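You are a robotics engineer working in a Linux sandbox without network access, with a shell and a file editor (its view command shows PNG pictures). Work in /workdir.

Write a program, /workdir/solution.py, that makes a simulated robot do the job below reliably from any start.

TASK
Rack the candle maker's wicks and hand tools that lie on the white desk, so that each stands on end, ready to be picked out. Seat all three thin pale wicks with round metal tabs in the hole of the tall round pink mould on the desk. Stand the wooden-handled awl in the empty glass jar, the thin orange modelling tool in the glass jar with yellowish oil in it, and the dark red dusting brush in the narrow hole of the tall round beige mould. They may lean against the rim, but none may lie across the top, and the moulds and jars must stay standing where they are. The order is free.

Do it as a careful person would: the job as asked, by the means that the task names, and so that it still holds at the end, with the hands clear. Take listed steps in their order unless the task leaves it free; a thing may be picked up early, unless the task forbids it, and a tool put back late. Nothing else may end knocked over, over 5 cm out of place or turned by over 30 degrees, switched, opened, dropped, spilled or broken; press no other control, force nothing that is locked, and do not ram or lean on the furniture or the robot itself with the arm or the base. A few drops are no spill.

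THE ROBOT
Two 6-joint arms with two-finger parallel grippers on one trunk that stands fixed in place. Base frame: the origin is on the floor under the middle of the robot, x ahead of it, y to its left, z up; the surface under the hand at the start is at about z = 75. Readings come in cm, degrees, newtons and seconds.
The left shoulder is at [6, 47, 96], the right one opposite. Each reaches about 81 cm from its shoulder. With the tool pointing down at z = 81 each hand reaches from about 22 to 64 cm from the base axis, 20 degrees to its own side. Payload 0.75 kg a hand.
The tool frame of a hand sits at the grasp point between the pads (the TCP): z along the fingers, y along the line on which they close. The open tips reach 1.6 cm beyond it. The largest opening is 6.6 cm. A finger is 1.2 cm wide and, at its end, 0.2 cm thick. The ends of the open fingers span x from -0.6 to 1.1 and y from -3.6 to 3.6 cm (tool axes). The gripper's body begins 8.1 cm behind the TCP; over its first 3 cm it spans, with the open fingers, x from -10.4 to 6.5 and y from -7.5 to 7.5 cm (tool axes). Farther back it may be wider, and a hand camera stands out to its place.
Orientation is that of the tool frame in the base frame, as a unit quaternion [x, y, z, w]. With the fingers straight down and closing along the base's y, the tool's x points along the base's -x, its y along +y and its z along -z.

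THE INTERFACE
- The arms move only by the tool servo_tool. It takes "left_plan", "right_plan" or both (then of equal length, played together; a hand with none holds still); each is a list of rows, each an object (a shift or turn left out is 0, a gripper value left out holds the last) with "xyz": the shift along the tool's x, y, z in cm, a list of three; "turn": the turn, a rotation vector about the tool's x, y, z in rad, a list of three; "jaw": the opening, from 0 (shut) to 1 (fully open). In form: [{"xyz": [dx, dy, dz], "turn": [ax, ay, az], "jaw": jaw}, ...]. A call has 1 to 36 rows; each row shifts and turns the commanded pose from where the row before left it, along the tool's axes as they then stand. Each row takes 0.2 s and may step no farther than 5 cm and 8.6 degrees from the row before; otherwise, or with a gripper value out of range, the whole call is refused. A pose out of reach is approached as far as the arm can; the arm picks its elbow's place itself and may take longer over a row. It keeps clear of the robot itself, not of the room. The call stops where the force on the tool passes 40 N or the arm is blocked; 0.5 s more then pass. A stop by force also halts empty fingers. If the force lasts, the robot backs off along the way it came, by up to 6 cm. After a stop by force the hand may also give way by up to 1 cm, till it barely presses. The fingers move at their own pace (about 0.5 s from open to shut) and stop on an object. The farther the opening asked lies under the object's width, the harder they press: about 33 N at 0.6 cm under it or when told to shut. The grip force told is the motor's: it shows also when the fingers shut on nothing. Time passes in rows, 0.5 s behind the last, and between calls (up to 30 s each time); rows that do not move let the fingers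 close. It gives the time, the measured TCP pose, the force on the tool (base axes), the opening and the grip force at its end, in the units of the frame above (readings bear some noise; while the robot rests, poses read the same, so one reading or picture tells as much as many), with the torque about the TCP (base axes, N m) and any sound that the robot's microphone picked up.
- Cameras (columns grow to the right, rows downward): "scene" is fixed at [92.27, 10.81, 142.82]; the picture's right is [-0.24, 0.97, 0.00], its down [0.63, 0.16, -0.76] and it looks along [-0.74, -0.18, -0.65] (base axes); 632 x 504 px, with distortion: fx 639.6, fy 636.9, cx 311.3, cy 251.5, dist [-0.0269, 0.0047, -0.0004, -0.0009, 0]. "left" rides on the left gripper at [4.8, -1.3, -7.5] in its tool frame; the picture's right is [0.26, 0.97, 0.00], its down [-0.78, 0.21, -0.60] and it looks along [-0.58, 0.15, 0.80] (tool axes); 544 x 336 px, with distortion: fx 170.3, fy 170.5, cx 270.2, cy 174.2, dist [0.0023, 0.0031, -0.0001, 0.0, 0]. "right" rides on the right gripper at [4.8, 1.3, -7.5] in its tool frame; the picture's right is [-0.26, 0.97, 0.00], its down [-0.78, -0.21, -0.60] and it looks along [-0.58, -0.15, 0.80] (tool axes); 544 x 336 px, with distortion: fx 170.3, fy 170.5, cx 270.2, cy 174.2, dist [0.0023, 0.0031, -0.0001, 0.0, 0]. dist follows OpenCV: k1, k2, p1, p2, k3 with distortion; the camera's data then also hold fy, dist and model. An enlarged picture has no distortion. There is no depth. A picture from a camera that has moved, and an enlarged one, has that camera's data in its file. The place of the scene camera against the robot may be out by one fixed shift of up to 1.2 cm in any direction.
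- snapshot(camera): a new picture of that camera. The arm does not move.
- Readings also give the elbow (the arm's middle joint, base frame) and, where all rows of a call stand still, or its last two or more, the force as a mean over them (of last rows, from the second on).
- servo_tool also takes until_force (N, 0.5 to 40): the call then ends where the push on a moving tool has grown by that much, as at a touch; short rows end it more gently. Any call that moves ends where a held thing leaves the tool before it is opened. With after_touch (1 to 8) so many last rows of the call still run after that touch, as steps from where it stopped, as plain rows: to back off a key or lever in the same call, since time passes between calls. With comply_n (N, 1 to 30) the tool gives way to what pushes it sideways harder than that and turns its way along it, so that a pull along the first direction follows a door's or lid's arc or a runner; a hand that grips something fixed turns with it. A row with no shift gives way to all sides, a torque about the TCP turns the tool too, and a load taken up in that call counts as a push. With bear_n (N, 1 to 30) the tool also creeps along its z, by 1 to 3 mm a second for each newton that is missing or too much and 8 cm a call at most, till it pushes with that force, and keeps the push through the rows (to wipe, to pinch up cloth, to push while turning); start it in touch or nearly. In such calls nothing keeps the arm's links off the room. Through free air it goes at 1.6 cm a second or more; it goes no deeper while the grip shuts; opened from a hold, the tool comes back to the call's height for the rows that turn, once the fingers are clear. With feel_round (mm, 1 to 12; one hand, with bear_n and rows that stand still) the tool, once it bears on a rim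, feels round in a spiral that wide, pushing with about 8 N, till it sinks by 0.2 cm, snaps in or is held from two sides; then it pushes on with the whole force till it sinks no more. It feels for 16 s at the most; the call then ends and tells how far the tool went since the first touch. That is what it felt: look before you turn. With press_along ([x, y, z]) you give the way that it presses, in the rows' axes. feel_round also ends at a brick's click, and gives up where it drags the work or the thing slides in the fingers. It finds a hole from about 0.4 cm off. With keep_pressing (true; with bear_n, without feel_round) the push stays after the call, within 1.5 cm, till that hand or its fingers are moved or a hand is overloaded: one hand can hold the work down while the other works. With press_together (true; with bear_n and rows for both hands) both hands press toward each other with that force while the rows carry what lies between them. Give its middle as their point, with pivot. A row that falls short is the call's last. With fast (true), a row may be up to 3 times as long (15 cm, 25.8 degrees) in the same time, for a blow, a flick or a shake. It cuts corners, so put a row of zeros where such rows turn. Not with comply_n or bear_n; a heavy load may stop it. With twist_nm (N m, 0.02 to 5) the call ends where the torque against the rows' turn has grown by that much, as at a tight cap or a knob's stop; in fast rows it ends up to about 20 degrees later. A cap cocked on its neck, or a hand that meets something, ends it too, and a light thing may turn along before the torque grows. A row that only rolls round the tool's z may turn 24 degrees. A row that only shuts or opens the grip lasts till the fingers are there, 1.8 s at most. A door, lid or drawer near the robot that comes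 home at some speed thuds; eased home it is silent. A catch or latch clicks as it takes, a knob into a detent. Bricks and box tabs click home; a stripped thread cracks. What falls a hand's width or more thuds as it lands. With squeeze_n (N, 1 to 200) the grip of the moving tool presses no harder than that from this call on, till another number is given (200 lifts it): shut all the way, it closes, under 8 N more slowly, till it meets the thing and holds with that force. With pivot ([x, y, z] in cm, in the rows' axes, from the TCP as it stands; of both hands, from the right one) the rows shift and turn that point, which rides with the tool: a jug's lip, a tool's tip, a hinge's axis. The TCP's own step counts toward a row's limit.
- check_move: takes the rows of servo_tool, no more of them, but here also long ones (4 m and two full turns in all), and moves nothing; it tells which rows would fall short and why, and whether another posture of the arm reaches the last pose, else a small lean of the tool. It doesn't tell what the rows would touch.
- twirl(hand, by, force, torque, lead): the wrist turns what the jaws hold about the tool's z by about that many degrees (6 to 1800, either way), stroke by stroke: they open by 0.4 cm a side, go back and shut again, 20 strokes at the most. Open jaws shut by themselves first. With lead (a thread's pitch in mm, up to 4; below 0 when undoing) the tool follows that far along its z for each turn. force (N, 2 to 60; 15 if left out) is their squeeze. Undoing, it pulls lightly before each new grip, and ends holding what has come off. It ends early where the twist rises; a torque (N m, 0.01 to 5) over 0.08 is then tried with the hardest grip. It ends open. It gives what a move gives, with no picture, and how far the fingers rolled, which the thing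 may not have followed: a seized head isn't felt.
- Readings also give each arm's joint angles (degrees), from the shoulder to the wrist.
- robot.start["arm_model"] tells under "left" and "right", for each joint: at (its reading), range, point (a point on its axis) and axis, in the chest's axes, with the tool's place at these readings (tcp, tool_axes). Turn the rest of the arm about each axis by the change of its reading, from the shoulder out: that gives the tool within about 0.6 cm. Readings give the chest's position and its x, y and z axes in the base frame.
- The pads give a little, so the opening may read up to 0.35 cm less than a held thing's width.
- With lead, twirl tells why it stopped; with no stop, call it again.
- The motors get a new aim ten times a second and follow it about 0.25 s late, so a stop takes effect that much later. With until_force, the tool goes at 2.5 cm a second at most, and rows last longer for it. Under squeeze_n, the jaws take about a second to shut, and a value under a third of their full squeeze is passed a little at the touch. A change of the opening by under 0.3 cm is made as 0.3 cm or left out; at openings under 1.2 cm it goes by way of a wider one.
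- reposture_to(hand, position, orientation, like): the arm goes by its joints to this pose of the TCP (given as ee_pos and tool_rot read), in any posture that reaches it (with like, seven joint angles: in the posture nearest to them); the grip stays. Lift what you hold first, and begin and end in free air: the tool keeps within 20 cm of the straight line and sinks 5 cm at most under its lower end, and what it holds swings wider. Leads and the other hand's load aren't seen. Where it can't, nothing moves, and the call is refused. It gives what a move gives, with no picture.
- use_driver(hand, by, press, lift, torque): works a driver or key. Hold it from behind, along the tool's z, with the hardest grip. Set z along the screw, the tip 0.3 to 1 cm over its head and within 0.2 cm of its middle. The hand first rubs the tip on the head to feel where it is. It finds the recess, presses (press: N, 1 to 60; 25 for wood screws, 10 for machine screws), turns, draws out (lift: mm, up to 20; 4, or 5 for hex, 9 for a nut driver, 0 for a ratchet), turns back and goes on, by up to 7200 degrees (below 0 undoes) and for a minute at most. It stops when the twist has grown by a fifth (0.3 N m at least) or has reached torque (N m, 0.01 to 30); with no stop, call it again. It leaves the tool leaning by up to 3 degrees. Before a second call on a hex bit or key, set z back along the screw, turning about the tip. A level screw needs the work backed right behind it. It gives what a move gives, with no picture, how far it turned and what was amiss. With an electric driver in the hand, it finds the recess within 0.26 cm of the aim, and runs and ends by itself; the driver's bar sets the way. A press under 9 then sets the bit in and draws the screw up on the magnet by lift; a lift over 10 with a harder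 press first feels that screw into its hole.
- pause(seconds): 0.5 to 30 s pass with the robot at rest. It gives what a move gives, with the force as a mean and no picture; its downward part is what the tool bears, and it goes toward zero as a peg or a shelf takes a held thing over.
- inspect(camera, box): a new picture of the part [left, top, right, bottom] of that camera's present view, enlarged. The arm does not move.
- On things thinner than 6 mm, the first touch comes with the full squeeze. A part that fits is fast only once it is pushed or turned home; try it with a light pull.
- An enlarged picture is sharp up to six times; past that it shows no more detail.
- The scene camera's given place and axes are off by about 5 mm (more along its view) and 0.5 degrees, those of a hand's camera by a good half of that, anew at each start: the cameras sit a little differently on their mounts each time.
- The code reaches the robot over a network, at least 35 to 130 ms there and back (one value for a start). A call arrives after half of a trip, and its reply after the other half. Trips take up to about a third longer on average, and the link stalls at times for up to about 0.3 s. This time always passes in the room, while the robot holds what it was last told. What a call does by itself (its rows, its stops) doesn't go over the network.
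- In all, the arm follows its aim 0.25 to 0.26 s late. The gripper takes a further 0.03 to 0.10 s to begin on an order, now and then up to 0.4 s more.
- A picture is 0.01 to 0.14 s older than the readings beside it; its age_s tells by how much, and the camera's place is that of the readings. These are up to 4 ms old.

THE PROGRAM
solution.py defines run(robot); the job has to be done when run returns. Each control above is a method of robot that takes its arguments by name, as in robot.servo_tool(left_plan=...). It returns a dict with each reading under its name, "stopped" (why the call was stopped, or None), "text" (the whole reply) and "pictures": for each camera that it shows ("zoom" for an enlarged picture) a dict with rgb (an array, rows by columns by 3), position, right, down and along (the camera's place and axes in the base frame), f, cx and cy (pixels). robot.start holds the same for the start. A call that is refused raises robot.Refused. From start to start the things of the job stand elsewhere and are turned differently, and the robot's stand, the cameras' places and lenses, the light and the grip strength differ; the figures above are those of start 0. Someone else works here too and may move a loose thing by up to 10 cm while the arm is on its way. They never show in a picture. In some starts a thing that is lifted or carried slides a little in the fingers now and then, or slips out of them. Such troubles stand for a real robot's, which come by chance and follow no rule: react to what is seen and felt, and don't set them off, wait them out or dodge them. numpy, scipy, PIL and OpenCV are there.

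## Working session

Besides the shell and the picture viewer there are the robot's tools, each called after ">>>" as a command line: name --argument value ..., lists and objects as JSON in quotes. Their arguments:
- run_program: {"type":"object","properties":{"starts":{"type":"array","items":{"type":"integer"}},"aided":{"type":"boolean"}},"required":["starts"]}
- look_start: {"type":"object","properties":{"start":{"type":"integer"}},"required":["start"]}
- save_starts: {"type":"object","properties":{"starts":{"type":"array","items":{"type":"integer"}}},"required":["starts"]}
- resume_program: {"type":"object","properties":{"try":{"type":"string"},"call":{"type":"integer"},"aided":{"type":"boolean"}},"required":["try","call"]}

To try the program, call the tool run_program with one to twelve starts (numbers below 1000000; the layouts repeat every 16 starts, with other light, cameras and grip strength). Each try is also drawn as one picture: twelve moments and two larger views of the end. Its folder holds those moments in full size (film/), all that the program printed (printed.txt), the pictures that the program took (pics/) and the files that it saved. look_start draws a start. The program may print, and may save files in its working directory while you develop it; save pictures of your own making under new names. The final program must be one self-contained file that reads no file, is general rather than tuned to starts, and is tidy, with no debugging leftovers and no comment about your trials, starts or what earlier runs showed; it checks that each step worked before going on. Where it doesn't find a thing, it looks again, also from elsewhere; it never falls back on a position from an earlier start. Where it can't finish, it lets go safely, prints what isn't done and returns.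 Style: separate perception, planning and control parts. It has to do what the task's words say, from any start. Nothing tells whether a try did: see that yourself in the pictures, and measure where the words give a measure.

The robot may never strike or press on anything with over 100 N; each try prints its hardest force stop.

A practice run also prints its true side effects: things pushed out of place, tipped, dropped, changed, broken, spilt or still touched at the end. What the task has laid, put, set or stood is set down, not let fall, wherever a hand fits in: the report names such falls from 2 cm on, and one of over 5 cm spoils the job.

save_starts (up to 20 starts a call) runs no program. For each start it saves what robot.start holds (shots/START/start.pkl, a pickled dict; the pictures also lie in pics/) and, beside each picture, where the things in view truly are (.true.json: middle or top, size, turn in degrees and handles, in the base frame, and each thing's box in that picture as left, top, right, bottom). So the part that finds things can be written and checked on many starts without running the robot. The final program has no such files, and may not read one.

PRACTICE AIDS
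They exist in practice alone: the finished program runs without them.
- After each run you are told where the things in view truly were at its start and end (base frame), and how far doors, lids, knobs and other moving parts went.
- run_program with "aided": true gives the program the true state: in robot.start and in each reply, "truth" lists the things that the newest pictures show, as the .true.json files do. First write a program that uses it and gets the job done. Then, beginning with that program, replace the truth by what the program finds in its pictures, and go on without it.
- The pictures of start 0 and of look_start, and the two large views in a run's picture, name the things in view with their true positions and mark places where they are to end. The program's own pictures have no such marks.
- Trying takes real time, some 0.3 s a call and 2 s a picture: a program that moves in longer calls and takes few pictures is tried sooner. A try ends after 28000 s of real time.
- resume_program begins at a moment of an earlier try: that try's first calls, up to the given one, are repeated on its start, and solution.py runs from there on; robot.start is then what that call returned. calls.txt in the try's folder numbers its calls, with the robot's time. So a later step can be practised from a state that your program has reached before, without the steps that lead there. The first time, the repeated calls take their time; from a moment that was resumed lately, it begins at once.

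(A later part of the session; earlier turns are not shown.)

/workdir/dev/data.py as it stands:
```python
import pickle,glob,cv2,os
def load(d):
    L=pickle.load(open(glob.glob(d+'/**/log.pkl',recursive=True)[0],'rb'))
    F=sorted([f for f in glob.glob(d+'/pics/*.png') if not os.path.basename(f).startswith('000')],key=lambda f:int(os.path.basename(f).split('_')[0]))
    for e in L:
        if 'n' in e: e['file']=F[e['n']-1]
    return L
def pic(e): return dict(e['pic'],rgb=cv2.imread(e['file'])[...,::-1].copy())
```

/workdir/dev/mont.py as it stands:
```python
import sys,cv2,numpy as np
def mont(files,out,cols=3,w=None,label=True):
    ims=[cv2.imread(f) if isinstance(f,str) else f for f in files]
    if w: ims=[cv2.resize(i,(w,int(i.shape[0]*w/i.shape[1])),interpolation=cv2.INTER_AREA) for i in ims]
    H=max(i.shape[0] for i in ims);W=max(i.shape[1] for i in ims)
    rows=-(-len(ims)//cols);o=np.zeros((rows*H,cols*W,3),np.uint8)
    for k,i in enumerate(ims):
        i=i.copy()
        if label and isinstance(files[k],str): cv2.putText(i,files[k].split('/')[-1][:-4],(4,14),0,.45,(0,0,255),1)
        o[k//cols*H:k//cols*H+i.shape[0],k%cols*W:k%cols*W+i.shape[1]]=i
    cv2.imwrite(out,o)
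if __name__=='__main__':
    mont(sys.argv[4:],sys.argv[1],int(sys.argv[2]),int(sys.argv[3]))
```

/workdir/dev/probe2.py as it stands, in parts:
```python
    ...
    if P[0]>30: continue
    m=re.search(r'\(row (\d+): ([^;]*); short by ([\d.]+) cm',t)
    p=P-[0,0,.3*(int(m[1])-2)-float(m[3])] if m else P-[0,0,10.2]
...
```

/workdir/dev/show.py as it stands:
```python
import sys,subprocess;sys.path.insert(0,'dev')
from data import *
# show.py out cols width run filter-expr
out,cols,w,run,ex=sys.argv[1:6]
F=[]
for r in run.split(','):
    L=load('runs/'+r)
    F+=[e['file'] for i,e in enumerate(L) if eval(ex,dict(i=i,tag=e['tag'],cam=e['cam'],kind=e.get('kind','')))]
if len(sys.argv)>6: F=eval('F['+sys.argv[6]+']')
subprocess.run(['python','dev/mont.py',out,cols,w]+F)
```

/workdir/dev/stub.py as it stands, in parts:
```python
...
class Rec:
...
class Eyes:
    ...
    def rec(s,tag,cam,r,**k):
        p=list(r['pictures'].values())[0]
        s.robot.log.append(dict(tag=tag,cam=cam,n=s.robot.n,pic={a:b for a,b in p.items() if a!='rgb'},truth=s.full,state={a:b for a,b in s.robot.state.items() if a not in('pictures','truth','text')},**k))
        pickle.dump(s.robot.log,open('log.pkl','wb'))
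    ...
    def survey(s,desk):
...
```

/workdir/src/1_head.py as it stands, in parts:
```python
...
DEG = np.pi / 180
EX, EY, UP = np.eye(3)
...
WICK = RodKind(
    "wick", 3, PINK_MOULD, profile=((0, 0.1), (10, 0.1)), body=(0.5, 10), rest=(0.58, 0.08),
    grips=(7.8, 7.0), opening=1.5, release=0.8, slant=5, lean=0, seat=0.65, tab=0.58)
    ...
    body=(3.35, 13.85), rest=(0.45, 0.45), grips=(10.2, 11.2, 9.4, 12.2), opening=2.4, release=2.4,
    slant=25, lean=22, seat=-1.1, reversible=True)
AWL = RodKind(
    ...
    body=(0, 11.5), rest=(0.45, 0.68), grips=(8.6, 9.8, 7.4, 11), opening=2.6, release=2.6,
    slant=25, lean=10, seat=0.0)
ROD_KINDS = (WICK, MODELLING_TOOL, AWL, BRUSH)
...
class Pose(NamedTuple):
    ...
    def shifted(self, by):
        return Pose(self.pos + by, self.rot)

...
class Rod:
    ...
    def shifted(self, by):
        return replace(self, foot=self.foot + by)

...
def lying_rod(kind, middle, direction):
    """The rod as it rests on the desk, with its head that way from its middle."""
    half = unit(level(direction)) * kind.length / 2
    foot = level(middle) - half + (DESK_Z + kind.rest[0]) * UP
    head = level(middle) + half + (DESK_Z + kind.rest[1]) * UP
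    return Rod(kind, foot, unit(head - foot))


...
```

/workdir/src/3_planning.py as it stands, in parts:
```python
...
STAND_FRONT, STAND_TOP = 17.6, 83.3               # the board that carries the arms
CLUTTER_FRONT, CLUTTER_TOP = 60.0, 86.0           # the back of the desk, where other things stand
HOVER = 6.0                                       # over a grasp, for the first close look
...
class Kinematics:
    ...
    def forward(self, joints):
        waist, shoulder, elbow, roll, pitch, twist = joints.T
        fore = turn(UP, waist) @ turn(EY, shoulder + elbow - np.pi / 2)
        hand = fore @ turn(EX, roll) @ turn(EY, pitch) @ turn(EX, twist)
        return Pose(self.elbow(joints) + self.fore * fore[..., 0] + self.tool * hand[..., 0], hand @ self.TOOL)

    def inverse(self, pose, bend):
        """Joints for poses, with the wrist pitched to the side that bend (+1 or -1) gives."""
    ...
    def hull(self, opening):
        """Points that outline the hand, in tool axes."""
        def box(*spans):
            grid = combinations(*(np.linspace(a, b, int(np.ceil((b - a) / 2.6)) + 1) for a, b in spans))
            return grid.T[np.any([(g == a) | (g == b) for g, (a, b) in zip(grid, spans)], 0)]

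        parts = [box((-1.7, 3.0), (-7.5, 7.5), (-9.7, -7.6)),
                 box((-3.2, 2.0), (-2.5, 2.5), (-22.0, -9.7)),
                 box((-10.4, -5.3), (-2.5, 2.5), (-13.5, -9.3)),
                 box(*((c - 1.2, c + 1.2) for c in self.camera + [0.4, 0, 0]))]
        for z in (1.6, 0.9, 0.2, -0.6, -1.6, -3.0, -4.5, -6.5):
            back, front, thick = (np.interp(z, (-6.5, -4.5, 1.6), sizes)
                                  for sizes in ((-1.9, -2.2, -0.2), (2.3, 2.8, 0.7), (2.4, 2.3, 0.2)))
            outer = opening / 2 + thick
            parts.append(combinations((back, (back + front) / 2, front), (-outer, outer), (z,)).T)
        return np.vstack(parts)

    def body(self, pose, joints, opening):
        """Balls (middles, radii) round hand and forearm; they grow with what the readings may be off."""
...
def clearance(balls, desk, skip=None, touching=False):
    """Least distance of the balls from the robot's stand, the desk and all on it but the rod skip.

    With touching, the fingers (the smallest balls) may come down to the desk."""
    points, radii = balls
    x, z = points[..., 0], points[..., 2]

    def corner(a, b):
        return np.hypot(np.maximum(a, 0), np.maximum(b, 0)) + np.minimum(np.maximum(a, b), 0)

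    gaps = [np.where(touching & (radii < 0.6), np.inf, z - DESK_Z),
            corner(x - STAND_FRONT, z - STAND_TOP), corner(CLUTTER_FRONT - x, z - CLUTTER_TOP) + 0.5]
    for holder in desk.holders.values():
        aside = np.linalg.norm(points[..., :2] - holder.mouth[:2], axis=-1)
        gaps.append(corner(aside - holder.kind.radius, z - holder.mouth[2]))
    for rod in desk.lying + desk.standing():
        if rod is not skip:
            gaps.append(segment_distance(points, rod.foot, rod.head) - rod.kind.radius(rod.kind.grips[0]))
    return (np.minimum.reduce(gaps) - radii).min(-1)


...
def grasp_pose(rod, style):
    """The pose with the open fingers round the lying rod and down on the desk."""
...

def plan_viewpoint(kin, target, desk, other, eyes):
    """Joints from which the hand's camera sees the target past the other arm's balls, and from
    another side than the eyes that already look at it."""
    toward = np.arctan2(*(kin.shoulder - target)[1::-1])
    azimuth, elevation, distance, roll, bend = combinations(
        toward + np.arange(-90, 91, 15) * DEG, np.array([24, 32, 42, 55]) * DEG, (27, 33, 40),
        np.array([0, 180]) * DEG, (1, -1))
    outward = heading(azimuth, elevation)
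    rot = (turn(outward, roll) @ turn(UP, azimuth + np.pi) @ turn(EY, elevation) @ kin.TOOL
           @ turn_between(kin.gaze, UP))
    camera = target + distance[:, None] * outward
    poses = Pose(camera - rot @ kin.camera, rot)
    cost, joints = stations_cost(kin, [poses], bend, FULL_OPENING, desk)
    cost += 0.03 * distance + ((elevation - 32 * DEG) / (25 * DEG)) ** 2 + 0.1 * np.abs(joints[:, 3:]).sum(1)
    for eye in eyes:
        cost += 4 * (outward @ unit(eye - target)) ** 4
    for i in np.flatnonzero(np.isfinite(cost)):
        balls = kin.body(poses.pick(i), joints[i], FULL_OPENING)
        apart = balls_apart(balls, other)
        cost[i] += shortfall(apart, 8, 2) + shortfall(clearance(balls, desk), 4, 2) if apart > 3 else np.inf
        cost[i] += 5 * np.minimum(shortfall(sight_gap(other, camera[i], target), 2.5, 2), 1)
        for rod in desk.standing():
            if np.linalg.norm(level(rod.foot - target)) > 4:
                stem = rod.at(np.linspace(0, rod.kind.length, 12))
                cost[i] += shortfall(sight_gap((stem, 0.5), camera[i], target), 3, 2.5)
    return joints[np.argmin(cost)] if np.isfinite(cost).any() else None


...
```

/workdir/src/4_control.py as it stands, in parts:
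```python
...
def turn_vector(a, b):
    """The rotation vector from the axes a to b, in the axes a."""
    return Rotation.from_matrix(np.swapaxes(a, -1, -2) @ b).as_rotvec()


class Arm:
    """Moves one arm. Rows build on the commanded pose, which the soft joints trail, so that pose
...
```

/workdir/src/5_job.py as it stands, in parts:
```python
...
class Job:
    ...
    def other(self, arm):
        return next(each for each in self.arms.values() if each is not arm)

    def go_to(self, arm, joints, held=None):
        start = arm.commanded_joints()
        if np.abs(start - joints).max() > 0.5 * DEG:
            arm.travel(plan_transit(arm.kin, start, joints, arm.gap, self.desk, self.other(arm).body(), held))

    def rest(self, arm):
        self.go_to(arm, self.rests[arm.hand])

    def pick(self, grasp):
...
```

View /workdir/tmp/a.png

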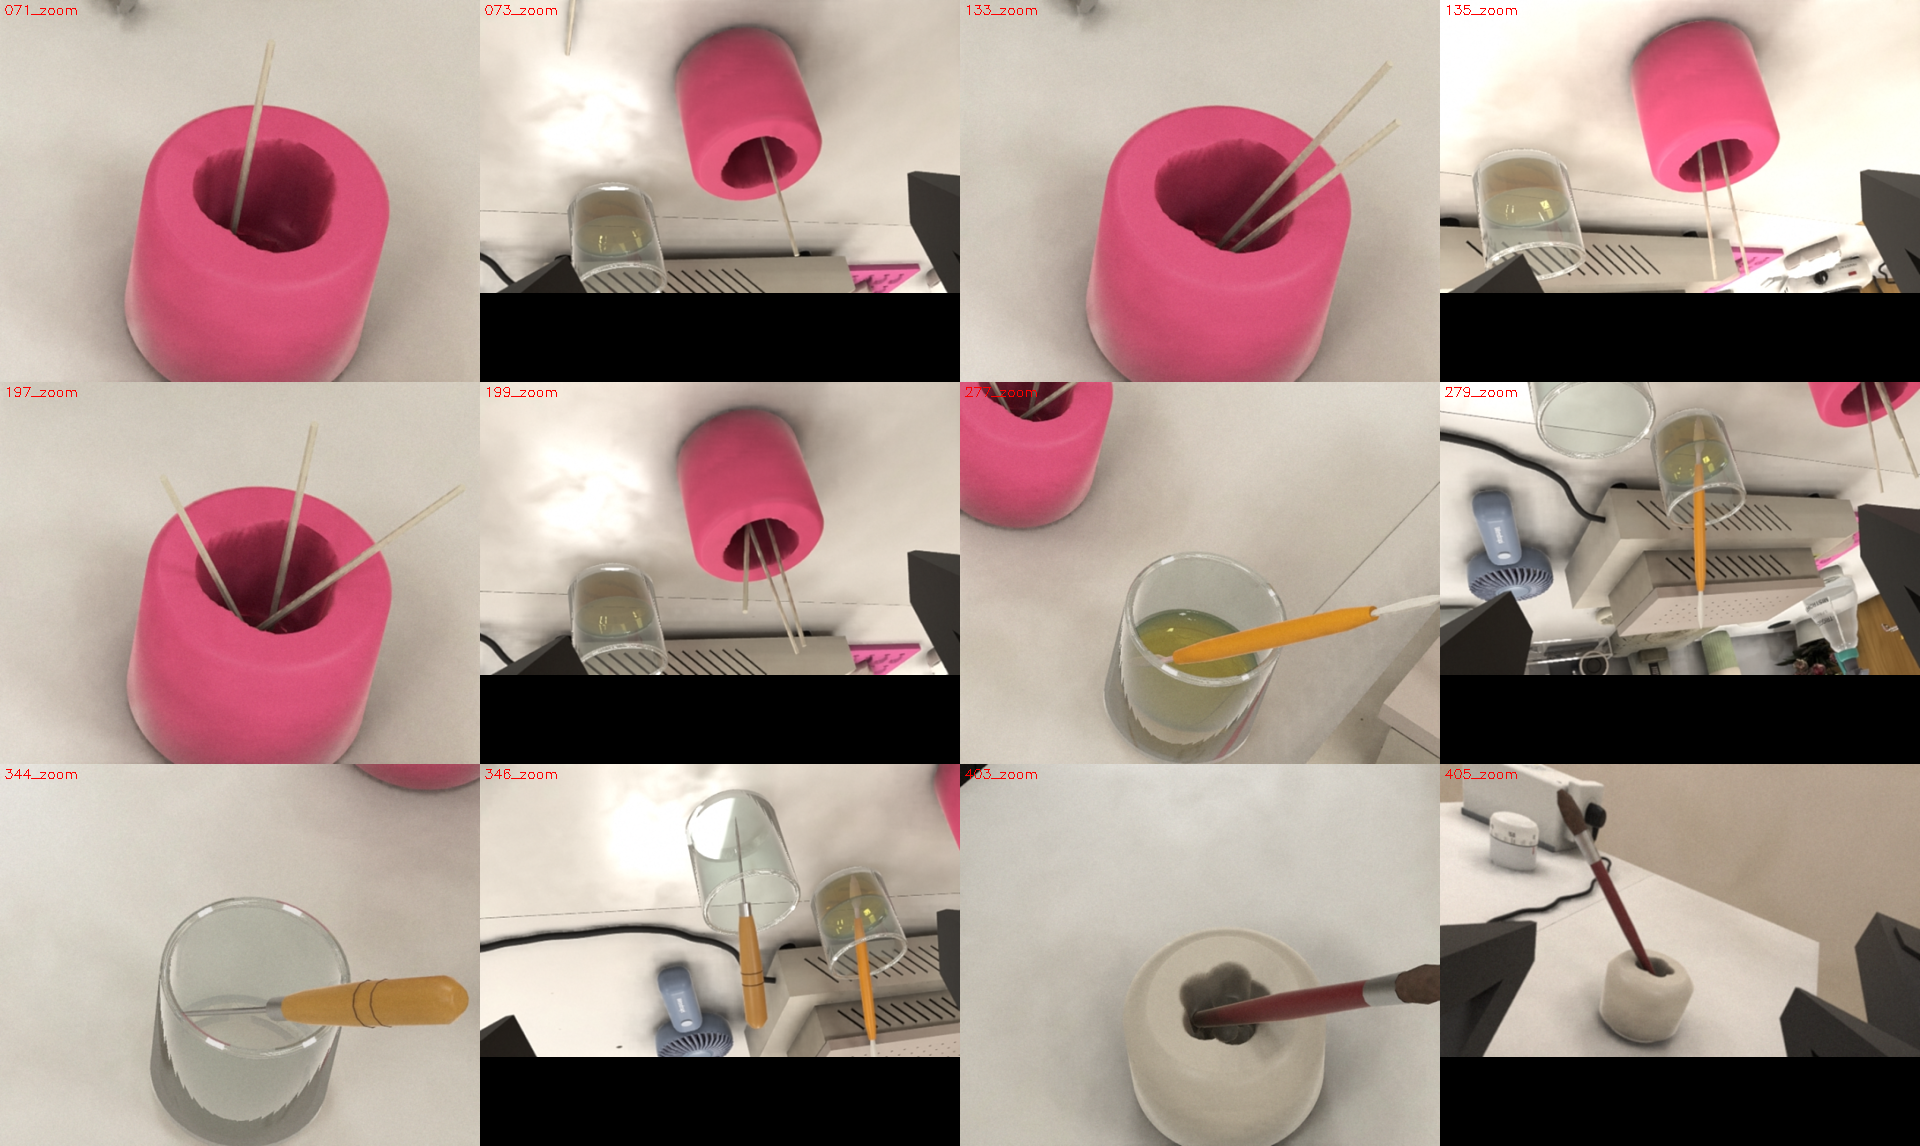

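```bash
cd /workdir; sed -n 19,26p runs/010_start5/out.txt | cut -c1-200; python - <<'E'
import sys;sys.path.insert(0,'dev')
from data import *
L=load('runs/010_start5')
for e in L[-4:]: print(e['tag'],e['file'],e['state']['left_ee_pos'],e['state']['left_joint angles'],e['state']['time_s'])
E
sed -n 125,165p runs/010_start5/calls.txt | tr '\n' ';'
```

```text
wick [27.01 38.   75.33] 3.3 left [7.8 1.  0.  0. ] [-27.   8. 153.   0.  19. 153.]
SETBACK the left arm fell short of its aim
wick [27.01 38.   75.33] 3.3 left [7.8 1.  0.  0. ] [-27.   8. 153.   0.  19. 153.]
SETBACK the left arm fell short of its aim
wick [27.01 38.   75.33] 3.3 left [7.8 1.  0.  0. ] [-27.   8. 153.   0.  19. 153.]
SETBACK the left arm fell short of its aim
wick [27.01 38.   75.33] 3.3 left [7.8 1.  0.  0. ] [-27.   8. 153.   0.  19. 153.]
SETBACK the left arm fell short of its aim
close runs/010_start5/pics/245_left.png [23.9, 37.87, 82.65] [27.1, -7.5, 0.0, 150.3, -0.2, 37.3, -152.4] 225.8
closez runs/010_start5/pics/247_zoom.png [23.9, 37.87, 82.65] [27.1, -7.5, 0.0, 150.3, -0.2, 37.3, -152.4] 225.8
close runs/010_start5/pics/252_left.png [23.92, 37.95, 80.15] [26.7, -1.6, 0.0, 151.8, 0.1, 29.8, -153.0] 229.0
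closez runs/010_start5/pics/254_zoom.png [23.92, 37.95, 80.15] [26.7, -1.6, 0.0, 151.8, 0.1, 29.8, -153.0] 229.0
125 102.3 s snapshot;126 106.5 s servo_tool;127 106.5 s snapshot;128 112.3 s servo_tool;129 113.9 s servo_tool;130 114.0 s snapshot;131 114.2 s snapshot;132 114.2 s snapshot;133 114.3 s inspect;134 115.3 s servo_tool;135 116.2 s servo_tool;136 117.0 s servo_tool;137 117.0 s snapshot;138 117.1 s snapshot;139 117.2 s snapshot;140 117.2 s inspect;141 118.0 s servo_tool;142 118.8 s servo_tool;143 120.0 s servo_tool;144 125.5 s servo_tool;145 125.7 s snapshot;146 131.4 s servo_tool;147 132.4 s servo_tool;148 132.5 s snapshot;149 132.5 s snapshot;150 132.6 s snapshot;151 132.7 s inspect;152 133.8 s servo_tool;153 134.8 s servo_tool;154 135.6 s servo_tool;155 135.6 s snapshot;156 135.7 s snapshot;157 135.8 s snapshot;158 135.8 s inspect;159 136.6 s servo_tool;160 137.4 s servo_tool;161 138.5 s servo_tool;162 144.1 s servo_tool;163 144.2 s snapshot;164 150.0 s servo_tool;165 152.0 s servo_tool;
```

View /workdir/runs/010_start5/film.png

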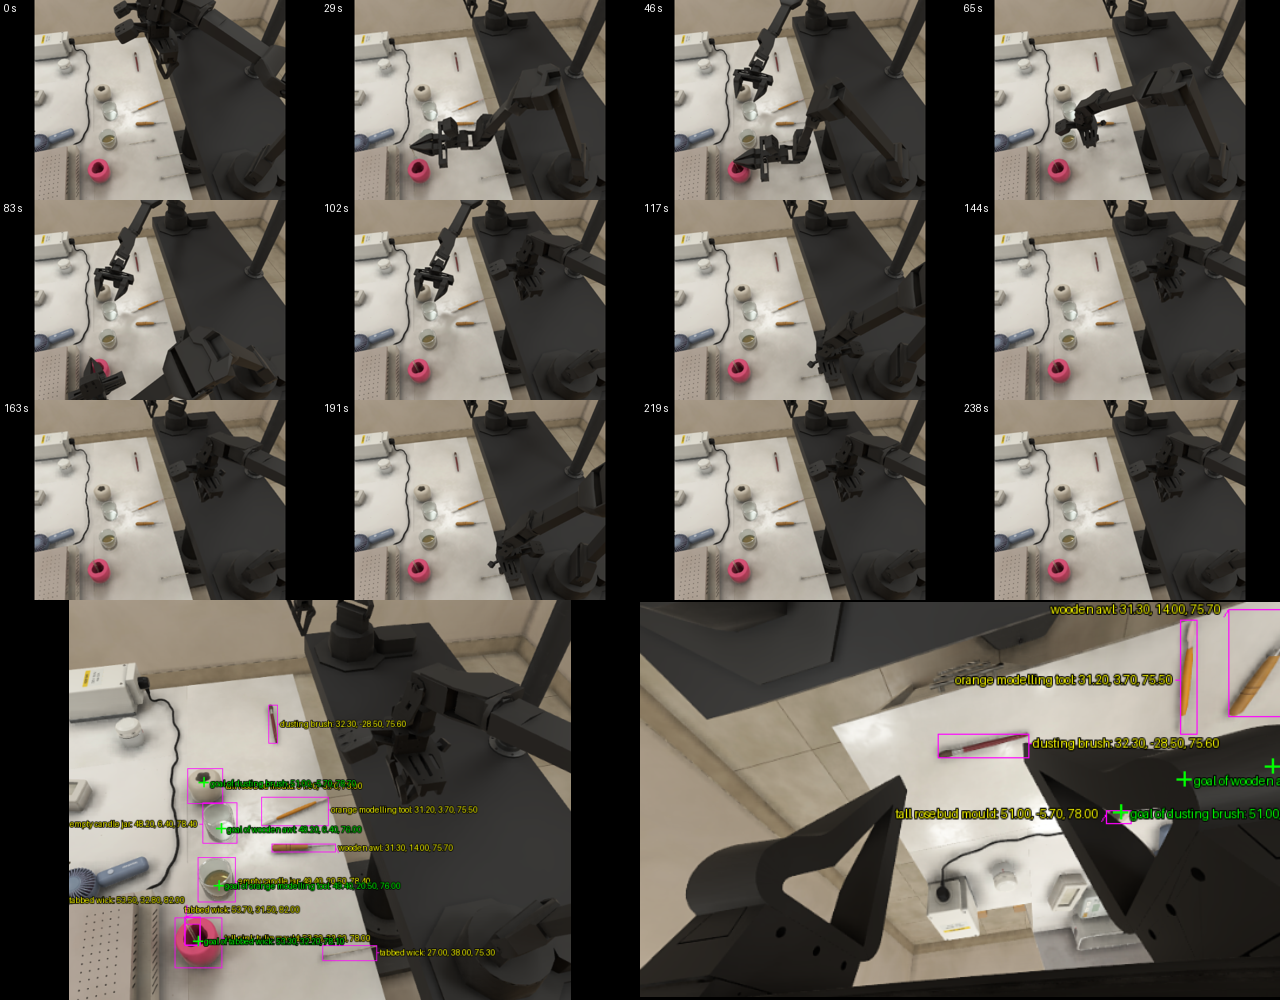

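```bash
cd /workdir; cat src/1_head.py dev/stub.py src/3_planning.py src/4_control.py src/5_job.py > solution.py; cat >> solution.py <<'E'
def run(robot):
    import re
    arm=Arm(robot,'left');k=arm.kin
    first=True
    for x,y,sl in [(24,28,0),(24,32,0),(24,35,0),(24,38,0),(24,42,0),(24,47,0),(25,47,0),(26,47,0),(27,47,0),(28,47,0),(30,47,0),(25,38,0),(26,38,0),(27,38,0),(24,38,-5),(24,38,-10),(25,38,-5)]:
        rod=lying_rod(WICK,np.array([x+2.8,y,75]),-EX+0.0*EY)
        if y>44: rod=lying_rod(WICK,np.array([x+2.8,y,75]),-EX+0.05*EY)
        g=grasp_pose(rod,np.array([7.8,1,sl,0.]))
        q0=arm.joints;q1=k.inverse(g.shifted(20*UP),1)
        P=k.forward(q0+np.linspace(0,1,9)[1:,None]*(q1-q0))
        poses=[P.pick(i) for i in range(8)]+[g.shifted(h*UP) for h in list(range(18,8,-2))+list(np.arange(8,-2.1,-.5))]
        rows=[{"xyz": ((b.pos - a.pos) @ a.rot).tolist(), "turn": turn_vector(a.rot, b.rot).tolist()} for a, b in zip([arm.command] + poses, poses)]
        r=robot.check_move(left_plan=rows);t=r['text']
        m=re.search(r'\(row (\d+)',t)
        if m and first: print({a:b for a,b in r.items() if a!='truth'});first=False
        print(x,y,sl,(q1/DEG).round(),poses[int(m.group(1))-1].pos[2]-g.pos[2] if m else 'ok',t[t.find('(row'):][:90] if m else '')
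E
```

```text
(no output)
```

>>> resume_program --try "010_start5" --call 0

```text
refused: call: 1 to 242 in that try
```

>>> resume_program --try "010_start5" --call 2

```text
start 5: the program crashed; ended at 4 s after 0 calls; force stops 0; side effects: none; picture: runs/011_start5/film.png
truly, at the start (base frame, cm): tabbed wick middle [27.0, 30.0, 75.3], turned -90.0 degrees; tall pink tulip mould middle [53.3, 32.2, 78.0], turned 34.0 degrees; tabbed wick middle [37.0, 22.0, 75.4], turned -90.0 degrees; tabbed wick middle [27.0, 38.0, 75.3], turned -90.0 degrees; wooden awl middle [31.3, 14.0, 75.7], turned 172.0 degrees; empty candle jar middle [48.2, 6.4, 78.4], turned 43.0 degrees; orange modelling tool middle [31.2, 3.7, 75.5], turned -162.0 degrees; empty candle jar middle [49.4, 20.5, 78.4], turned 178.0 degrees; dusting brush middle [32.3, -28.5, 75.6], turned -91.0 degrees; tall rosebud mould middle [51.0, -5.7, 78.0], turned 12.0 degrees
truly, at the end (base frame, cm): tabbed wick middle [27.0, 30.0, 75.3], turned -90.0 degrees; tall pink tulip mould middle [53.3, 32.2, 78.0], turned 34.0 degrees; tabbed wick middle [37.0, 22.0, 75.4], turned -90.0 degrees; tabbed wick middle [27.0, 38.0, 75.3], turned -90.0 degrees; wooden awl middle [31.3, 14.0, 75.7], turned 172.0 degrees; empty candle jar middle [48.2, 6.4, 78.4], turned 43.0 degrees; orange modelling tool middle [31.2, 3.7, 75.5], turned -162.0 degrees; empty candle jar middle [49.4, 20.5, 78.4], turned 178.0 degrees; dusting brush middle [32.3, -28.5, 75.6], turned -91.0 degrees; tall rosebud mould middle [51.0, -5.7, 78.0], turned 12.0 degrees
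Traceback (most recent call last):
  File "solution.py", line 846, in run
    arm=Arm(robot,'left');k=arm.kin
  File "solution.py", line 629, in __init__
    self.kin = Kinematics(robot.start, hand)
               ~~~~~~~~~~^^^^^^^^^^^^^^^^^^^
  File "solution.py", line 314, in __init__
    pose, camera = read_pose(start, hand), start["pictures"][hand]
                                           ~~~~~~~~~~~~~~~~~^^^^^^
KeyError: 'left'
```

```bash
cd /workdir; python - <<'E'
s=open('solution.py').read()
s=s.replace("    import re\n    arm=Arm","    import re\n    robot.start['pictures']={c:robot.snapshot(camera=c)['pictures'][c] for c in ('left','right','scene')}\n    arm=Arm")
open('solution.py','w').write(s)
E
```

```text
(no output)
```

>>> resume_program --try "010_start5" --call 2

```text
start 5: the program ran to its end; ended at 6 s after 20 calls; force stops 0; side effects: none; picture: runs/012_start5/film.png
truly, at the start (base frame, cm): tabbed wick middle [27.0, 30.0, 75.3], turned -90.0 degrees; tall pink tulip mould middle [53.3, 32.2, 78.0], turned 34.0 degrees; tabbed wick middle [37.0, 22.0, 75.4], turned -90.0 degrees; tabbed wick middle [27.0, 38.0, 75.3], turned -90.0 degrees; wooden awl middle [31.3, 14.0, 75.7], turned 172.0 degrees; empty candle jar middle [48.2, 6.4, 78.4], turned 43.0 degrees; orange modelling tool middle [31.2, 3.7, 75.5], turned -162.0 degrees; empty candle jar middle [49.4, 20.5, 78.4], turned 178.0 degrees; dusting brush middle [32.3, -28.5, 75.6], turned -91.0 degrees; tall rosebud mould middle [51.0, -5.7, 78.0], turned 12.0 degrees
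truly, at the end (base frame, cm): tabbed wick middle [27.0, 30.0, 75.3], turned -90.0 degrees; tall pink tulip mould middle [53.3, 32.2, 78.0], turned 34.0 degrees; tabbed wick middle [37.0, 22.0, 75.4], turned -90.0 degrees; tabbed wick middle [27.0, 38.0, 75.3], turned -90.0 degrees; wooden awl middle [31.3, 14.0, 75.7], turned 172.0 degrees; empty candle jar middle [48.2, 6.4, 78.4], turned 43.0 degrees; orange modelling tool middle [31.2, 3.7, 75.5], turned -162.0 degrees; empty candle jar middle [49.4, 20.5, 78.4], turned 178.0 degrees; dusting brush middle [32.3, -28.5, 75.6], turned -91.0 degrees; tall rosebud mould middle [51.0, -5.7, 78.0], turned 12.0 degrees
24 28 0 [-47. -16. 125.   0.  71. 133.] ok 
24 32 0 [-40. -21. 130.   0.  71. 140.] ok 
24 35 0 [-34. -25. 133.   0.  72. 146.] ok 
{'stopped': None, 'text': "left hand would fall short: row 26, 27, 28, 29, 30, 31, 32, 33, 34 (row 26: the arm would meet the robot's body; short by 0.5 cm and 0.0 degrees; no clear posture reaches the last pose from here; it does with the tool turned by [15.0, 0.0, 0.0] degrees about the base axes)", 'left hand would fall short': "row 26, 27, 28, 29, 30, 31, 32, 33, 34 (row 26: the arm would meet the robot's body; short by 0.5 cm and 0.0 degrees; no clear posture reaches the last pose from here; it does with the tool turned by [15.0, 0.0, 0.0] degrees about the base axes)", 'pictures': {}}
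24 38 0 [-27. -28. 135.   0.  73. 153.] 2.0 (row 26: the arm would meet the robot's body; short by 0.5 cm and 0.0 degrees; no clear po
24 42 0 [-16. -31. 137.   0.  74. 164.] 4.5 (row 21: the arm would meet the robot's body; short by 0.7 cm and 0.0 degrees; no clear po
24 47 0 [   0.  -33.  138.    0.   75. -177.] 5.0 (row 20: the arm would meet the robot's body; short by 0.7 cm and 0.0 degrees; no clear po
25 47 0 [   0.  -30.  137.    0.   74. -177.] 4.5 (row 21: the arm would meet the robot's body; short by 0.6 cm and 0.0 degrees; no clear po
26 47 0 [   0.  -28.  135.    0.   73. -177.] 3.5 (row 23: the arm would meet the robot's body; short by 0.5 cm and 0.0 degrees; no clear po
27 47 0 [   0.  -26.  134.    0.   73. -177.] 1.5 (row 27: the arm would meet the robot's body; short by 0.7 cm and 0.0 degrees; no clear po
28 47 0 [   0.  -24.  132.    0.   72. -177.] -0.5 (row 31: the arm would meet the robot's body; short by 0.4 cm and 0.0 degrees; no clear po
30 47 0 [   0.  -20.  129.    0.   71. -177.] ok 
25 38 0 [-26. -26. 133.   0.  73. 154.] 0.5 (row 29: the arm would meet the robot's body; short by 0.6 cm and 0.0 degrees; no clear po
26 38 0 [-24. -24. 132.   0.  72. 156.] -2.0 (row 34: the arm would meet the robot's body; short by 0.5 cm and 0.0 degrees; no clear po
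27 38 0 [-23. -22. 131.   0.  72. 157.] ok 
24 38 -5 [-25. -24. 132.  -2.  77. 156.] -0.5 (row 31: the arm would meet the robot's body; short by 0.4 cm and 0.0 degrees; no clear po
24 38 -10 [-23. -21. 130.  -4.  80. 158.] ok 
25 38 -5 [-24. -22. 131.  -2.  76. 157.] ok
```

```bash
cd /workdir; python dev/show.py tmp/a.png 4 480 010_start4 "tag=='aim'" "2::4" ; python - <<'E'
import sys,subprocess;sys.path.insert(0,'dev')
from data import *
L=[e['file'] for e in load('runs/010_start4') if e['tag']=='aim']
F=[f for i,f in enumerate(L) if i%4>=2]
subprocess.run(['python','dev/mont.py','tmp/a.png','4','480']+F)
E
```

```text
(no output)
```

View /workdir/tmp/a.png

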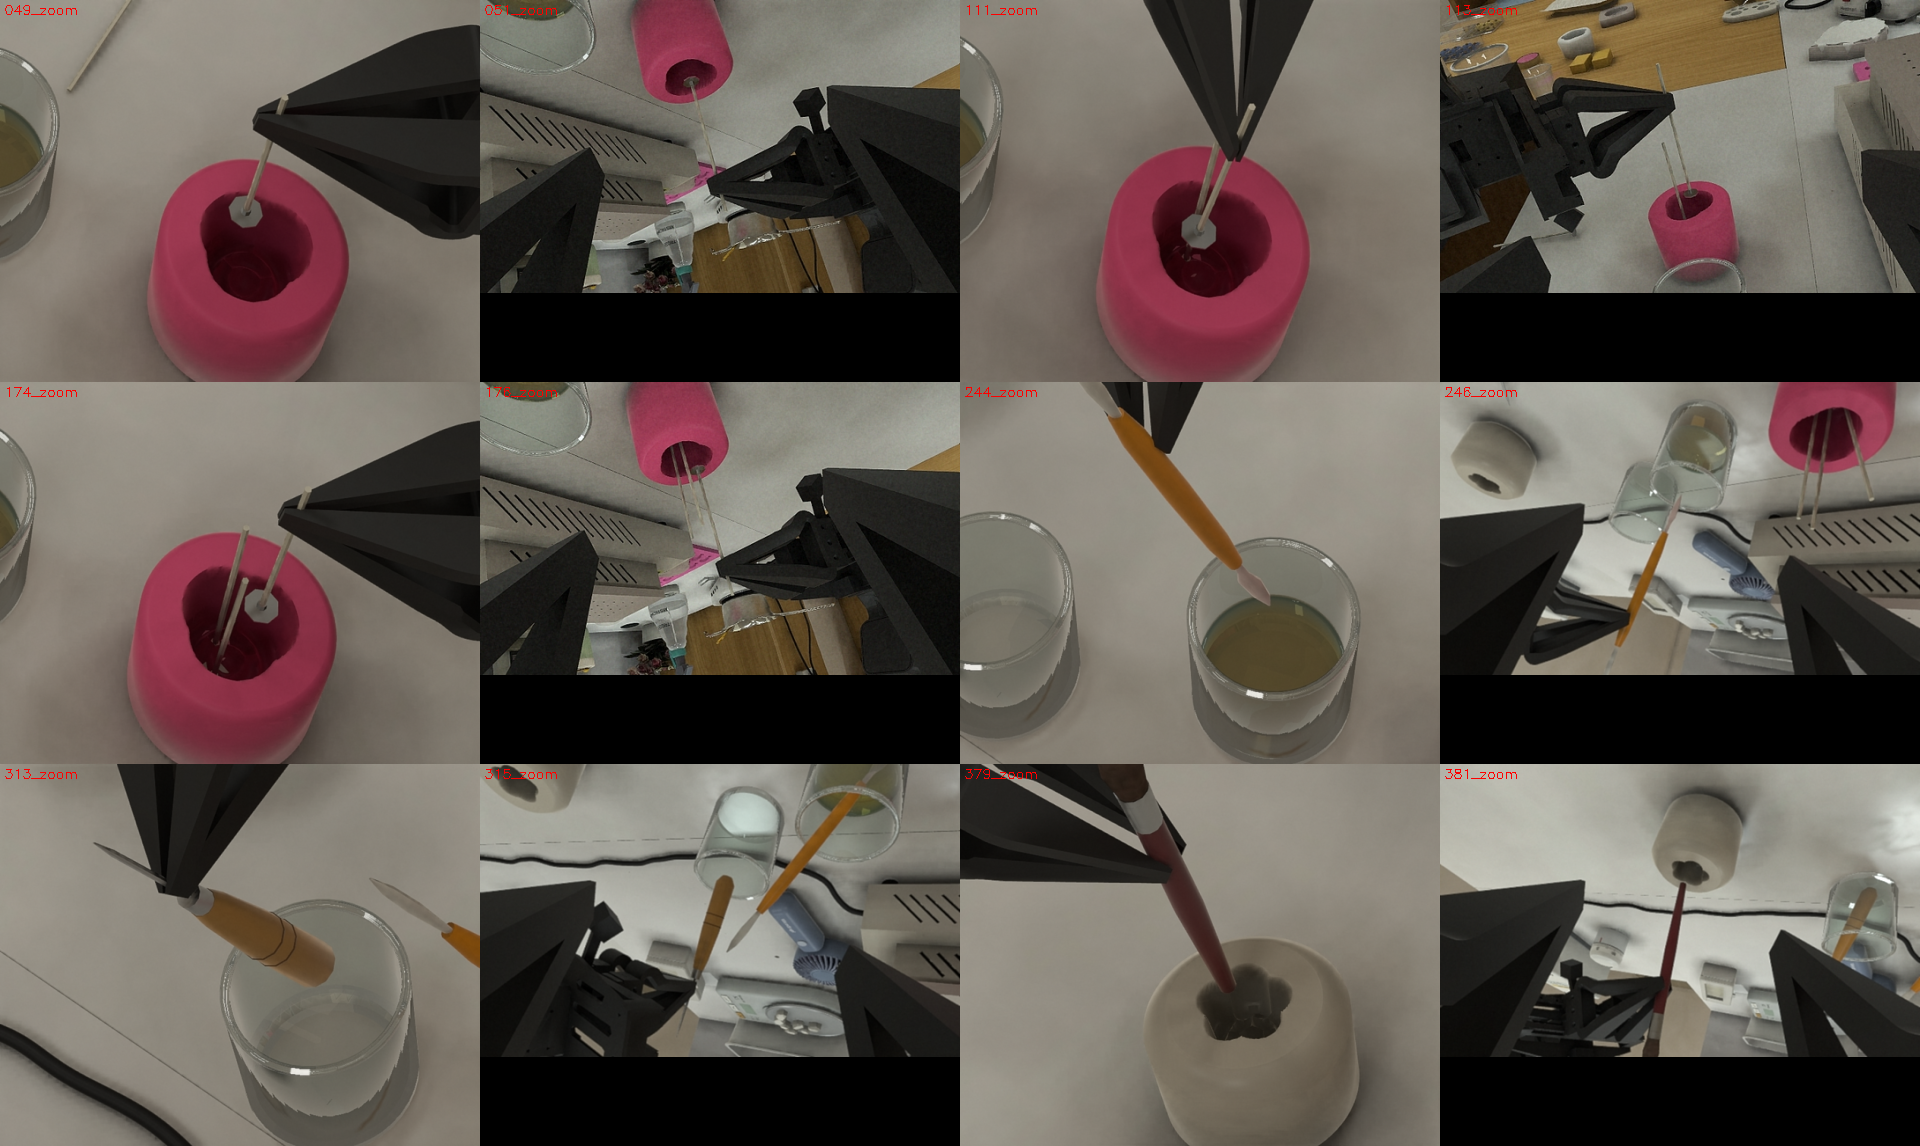

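```bash
cd /workdir; python - <<'E'
p='src/3_planning.py';s=open(p).read()
s=s.replace("(-outer, outer), (z,)","(-outer, 0, outer), (z,)")
s=s.replace('''CLUTTER_FRONT, CL''','''TURRET, TURRET_RADIUS = (6.0, 47.0, 100.0), 11.0  # top of the left arm's base; the right one is opposite
CLUTTER_FRONT, CL''',1)
s=s.replace('''z - CLUTTER_TOP) + 0.5]''','''z - CLUTTER_TOP) + 0.5,
            corner(np.hypot(x - TURRET[0], np.abs(y) - TURRET[1]) - TURRET_RADIUS, z - TURRET[2])]''').replace("x, z = points[..., 0], points[..., 2]","x, y, z = np.moveaxis(points, -1, 0)")
s=s.replace("def plan_viewpoint(kin, target, desk, other, eyes):","def plan_viewpoint(kin, target, desk, other, eyes, steepness=36):").replace("np.array([24, 32, 42, 55]) * DEG","(steepness + np.array([-9, 0, 9, 20])) * DEG").replace("(elevation - 32 * DEG)","(elevation - steepness * DEG)")
open(p,'w').write(s)
p='src/1_head.py';s=open(p).read()
s=s.replace("lean=22, seat=-1.1","lean=27, seat=-1.6").replace("lean=10, seat=0.0","lean=15, seat=-0.2")
open(p,'w').write(s)
E
cat src/1_head.py dev/stub.py src/3_planning.py src/4_control.py src/5_job.py > solution.py; cat >> solution.py <<'E'
def run(robot):
    j=Job(Rec(robot))
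    for arm in j.arms.values(): j.rest(arm)
    j.eyes.survey(j.desk)
    j.eyes.rec('full','scene',j.robot.snapshot(camera='scene'))
    for hand,spots in (('left',[(32,24),(46,12)]),('right',[(34,-24),(40,-2)])):
        arm=j.arms[hand]
        for s in spots:
            t=np.array([*s,75.])
            q=plan_viewpoint(arm.kin,t,j.desk,j.other(arm).body(),[],69)
            j.go_to(arm,q)
            j.eyes.rec('over',hand,j.robot.snapshot(camera=hand),spot=t)
            for b in ([112,0,288,110],[256,0,432,110],[112,94,288,204],[256,94,432,204]): j.eyes.rec('overz',hand,j.robot.inspect(camera=hand,box=b),spot=t)
        j.rest(arm)
E
```

```text
(no output)
```

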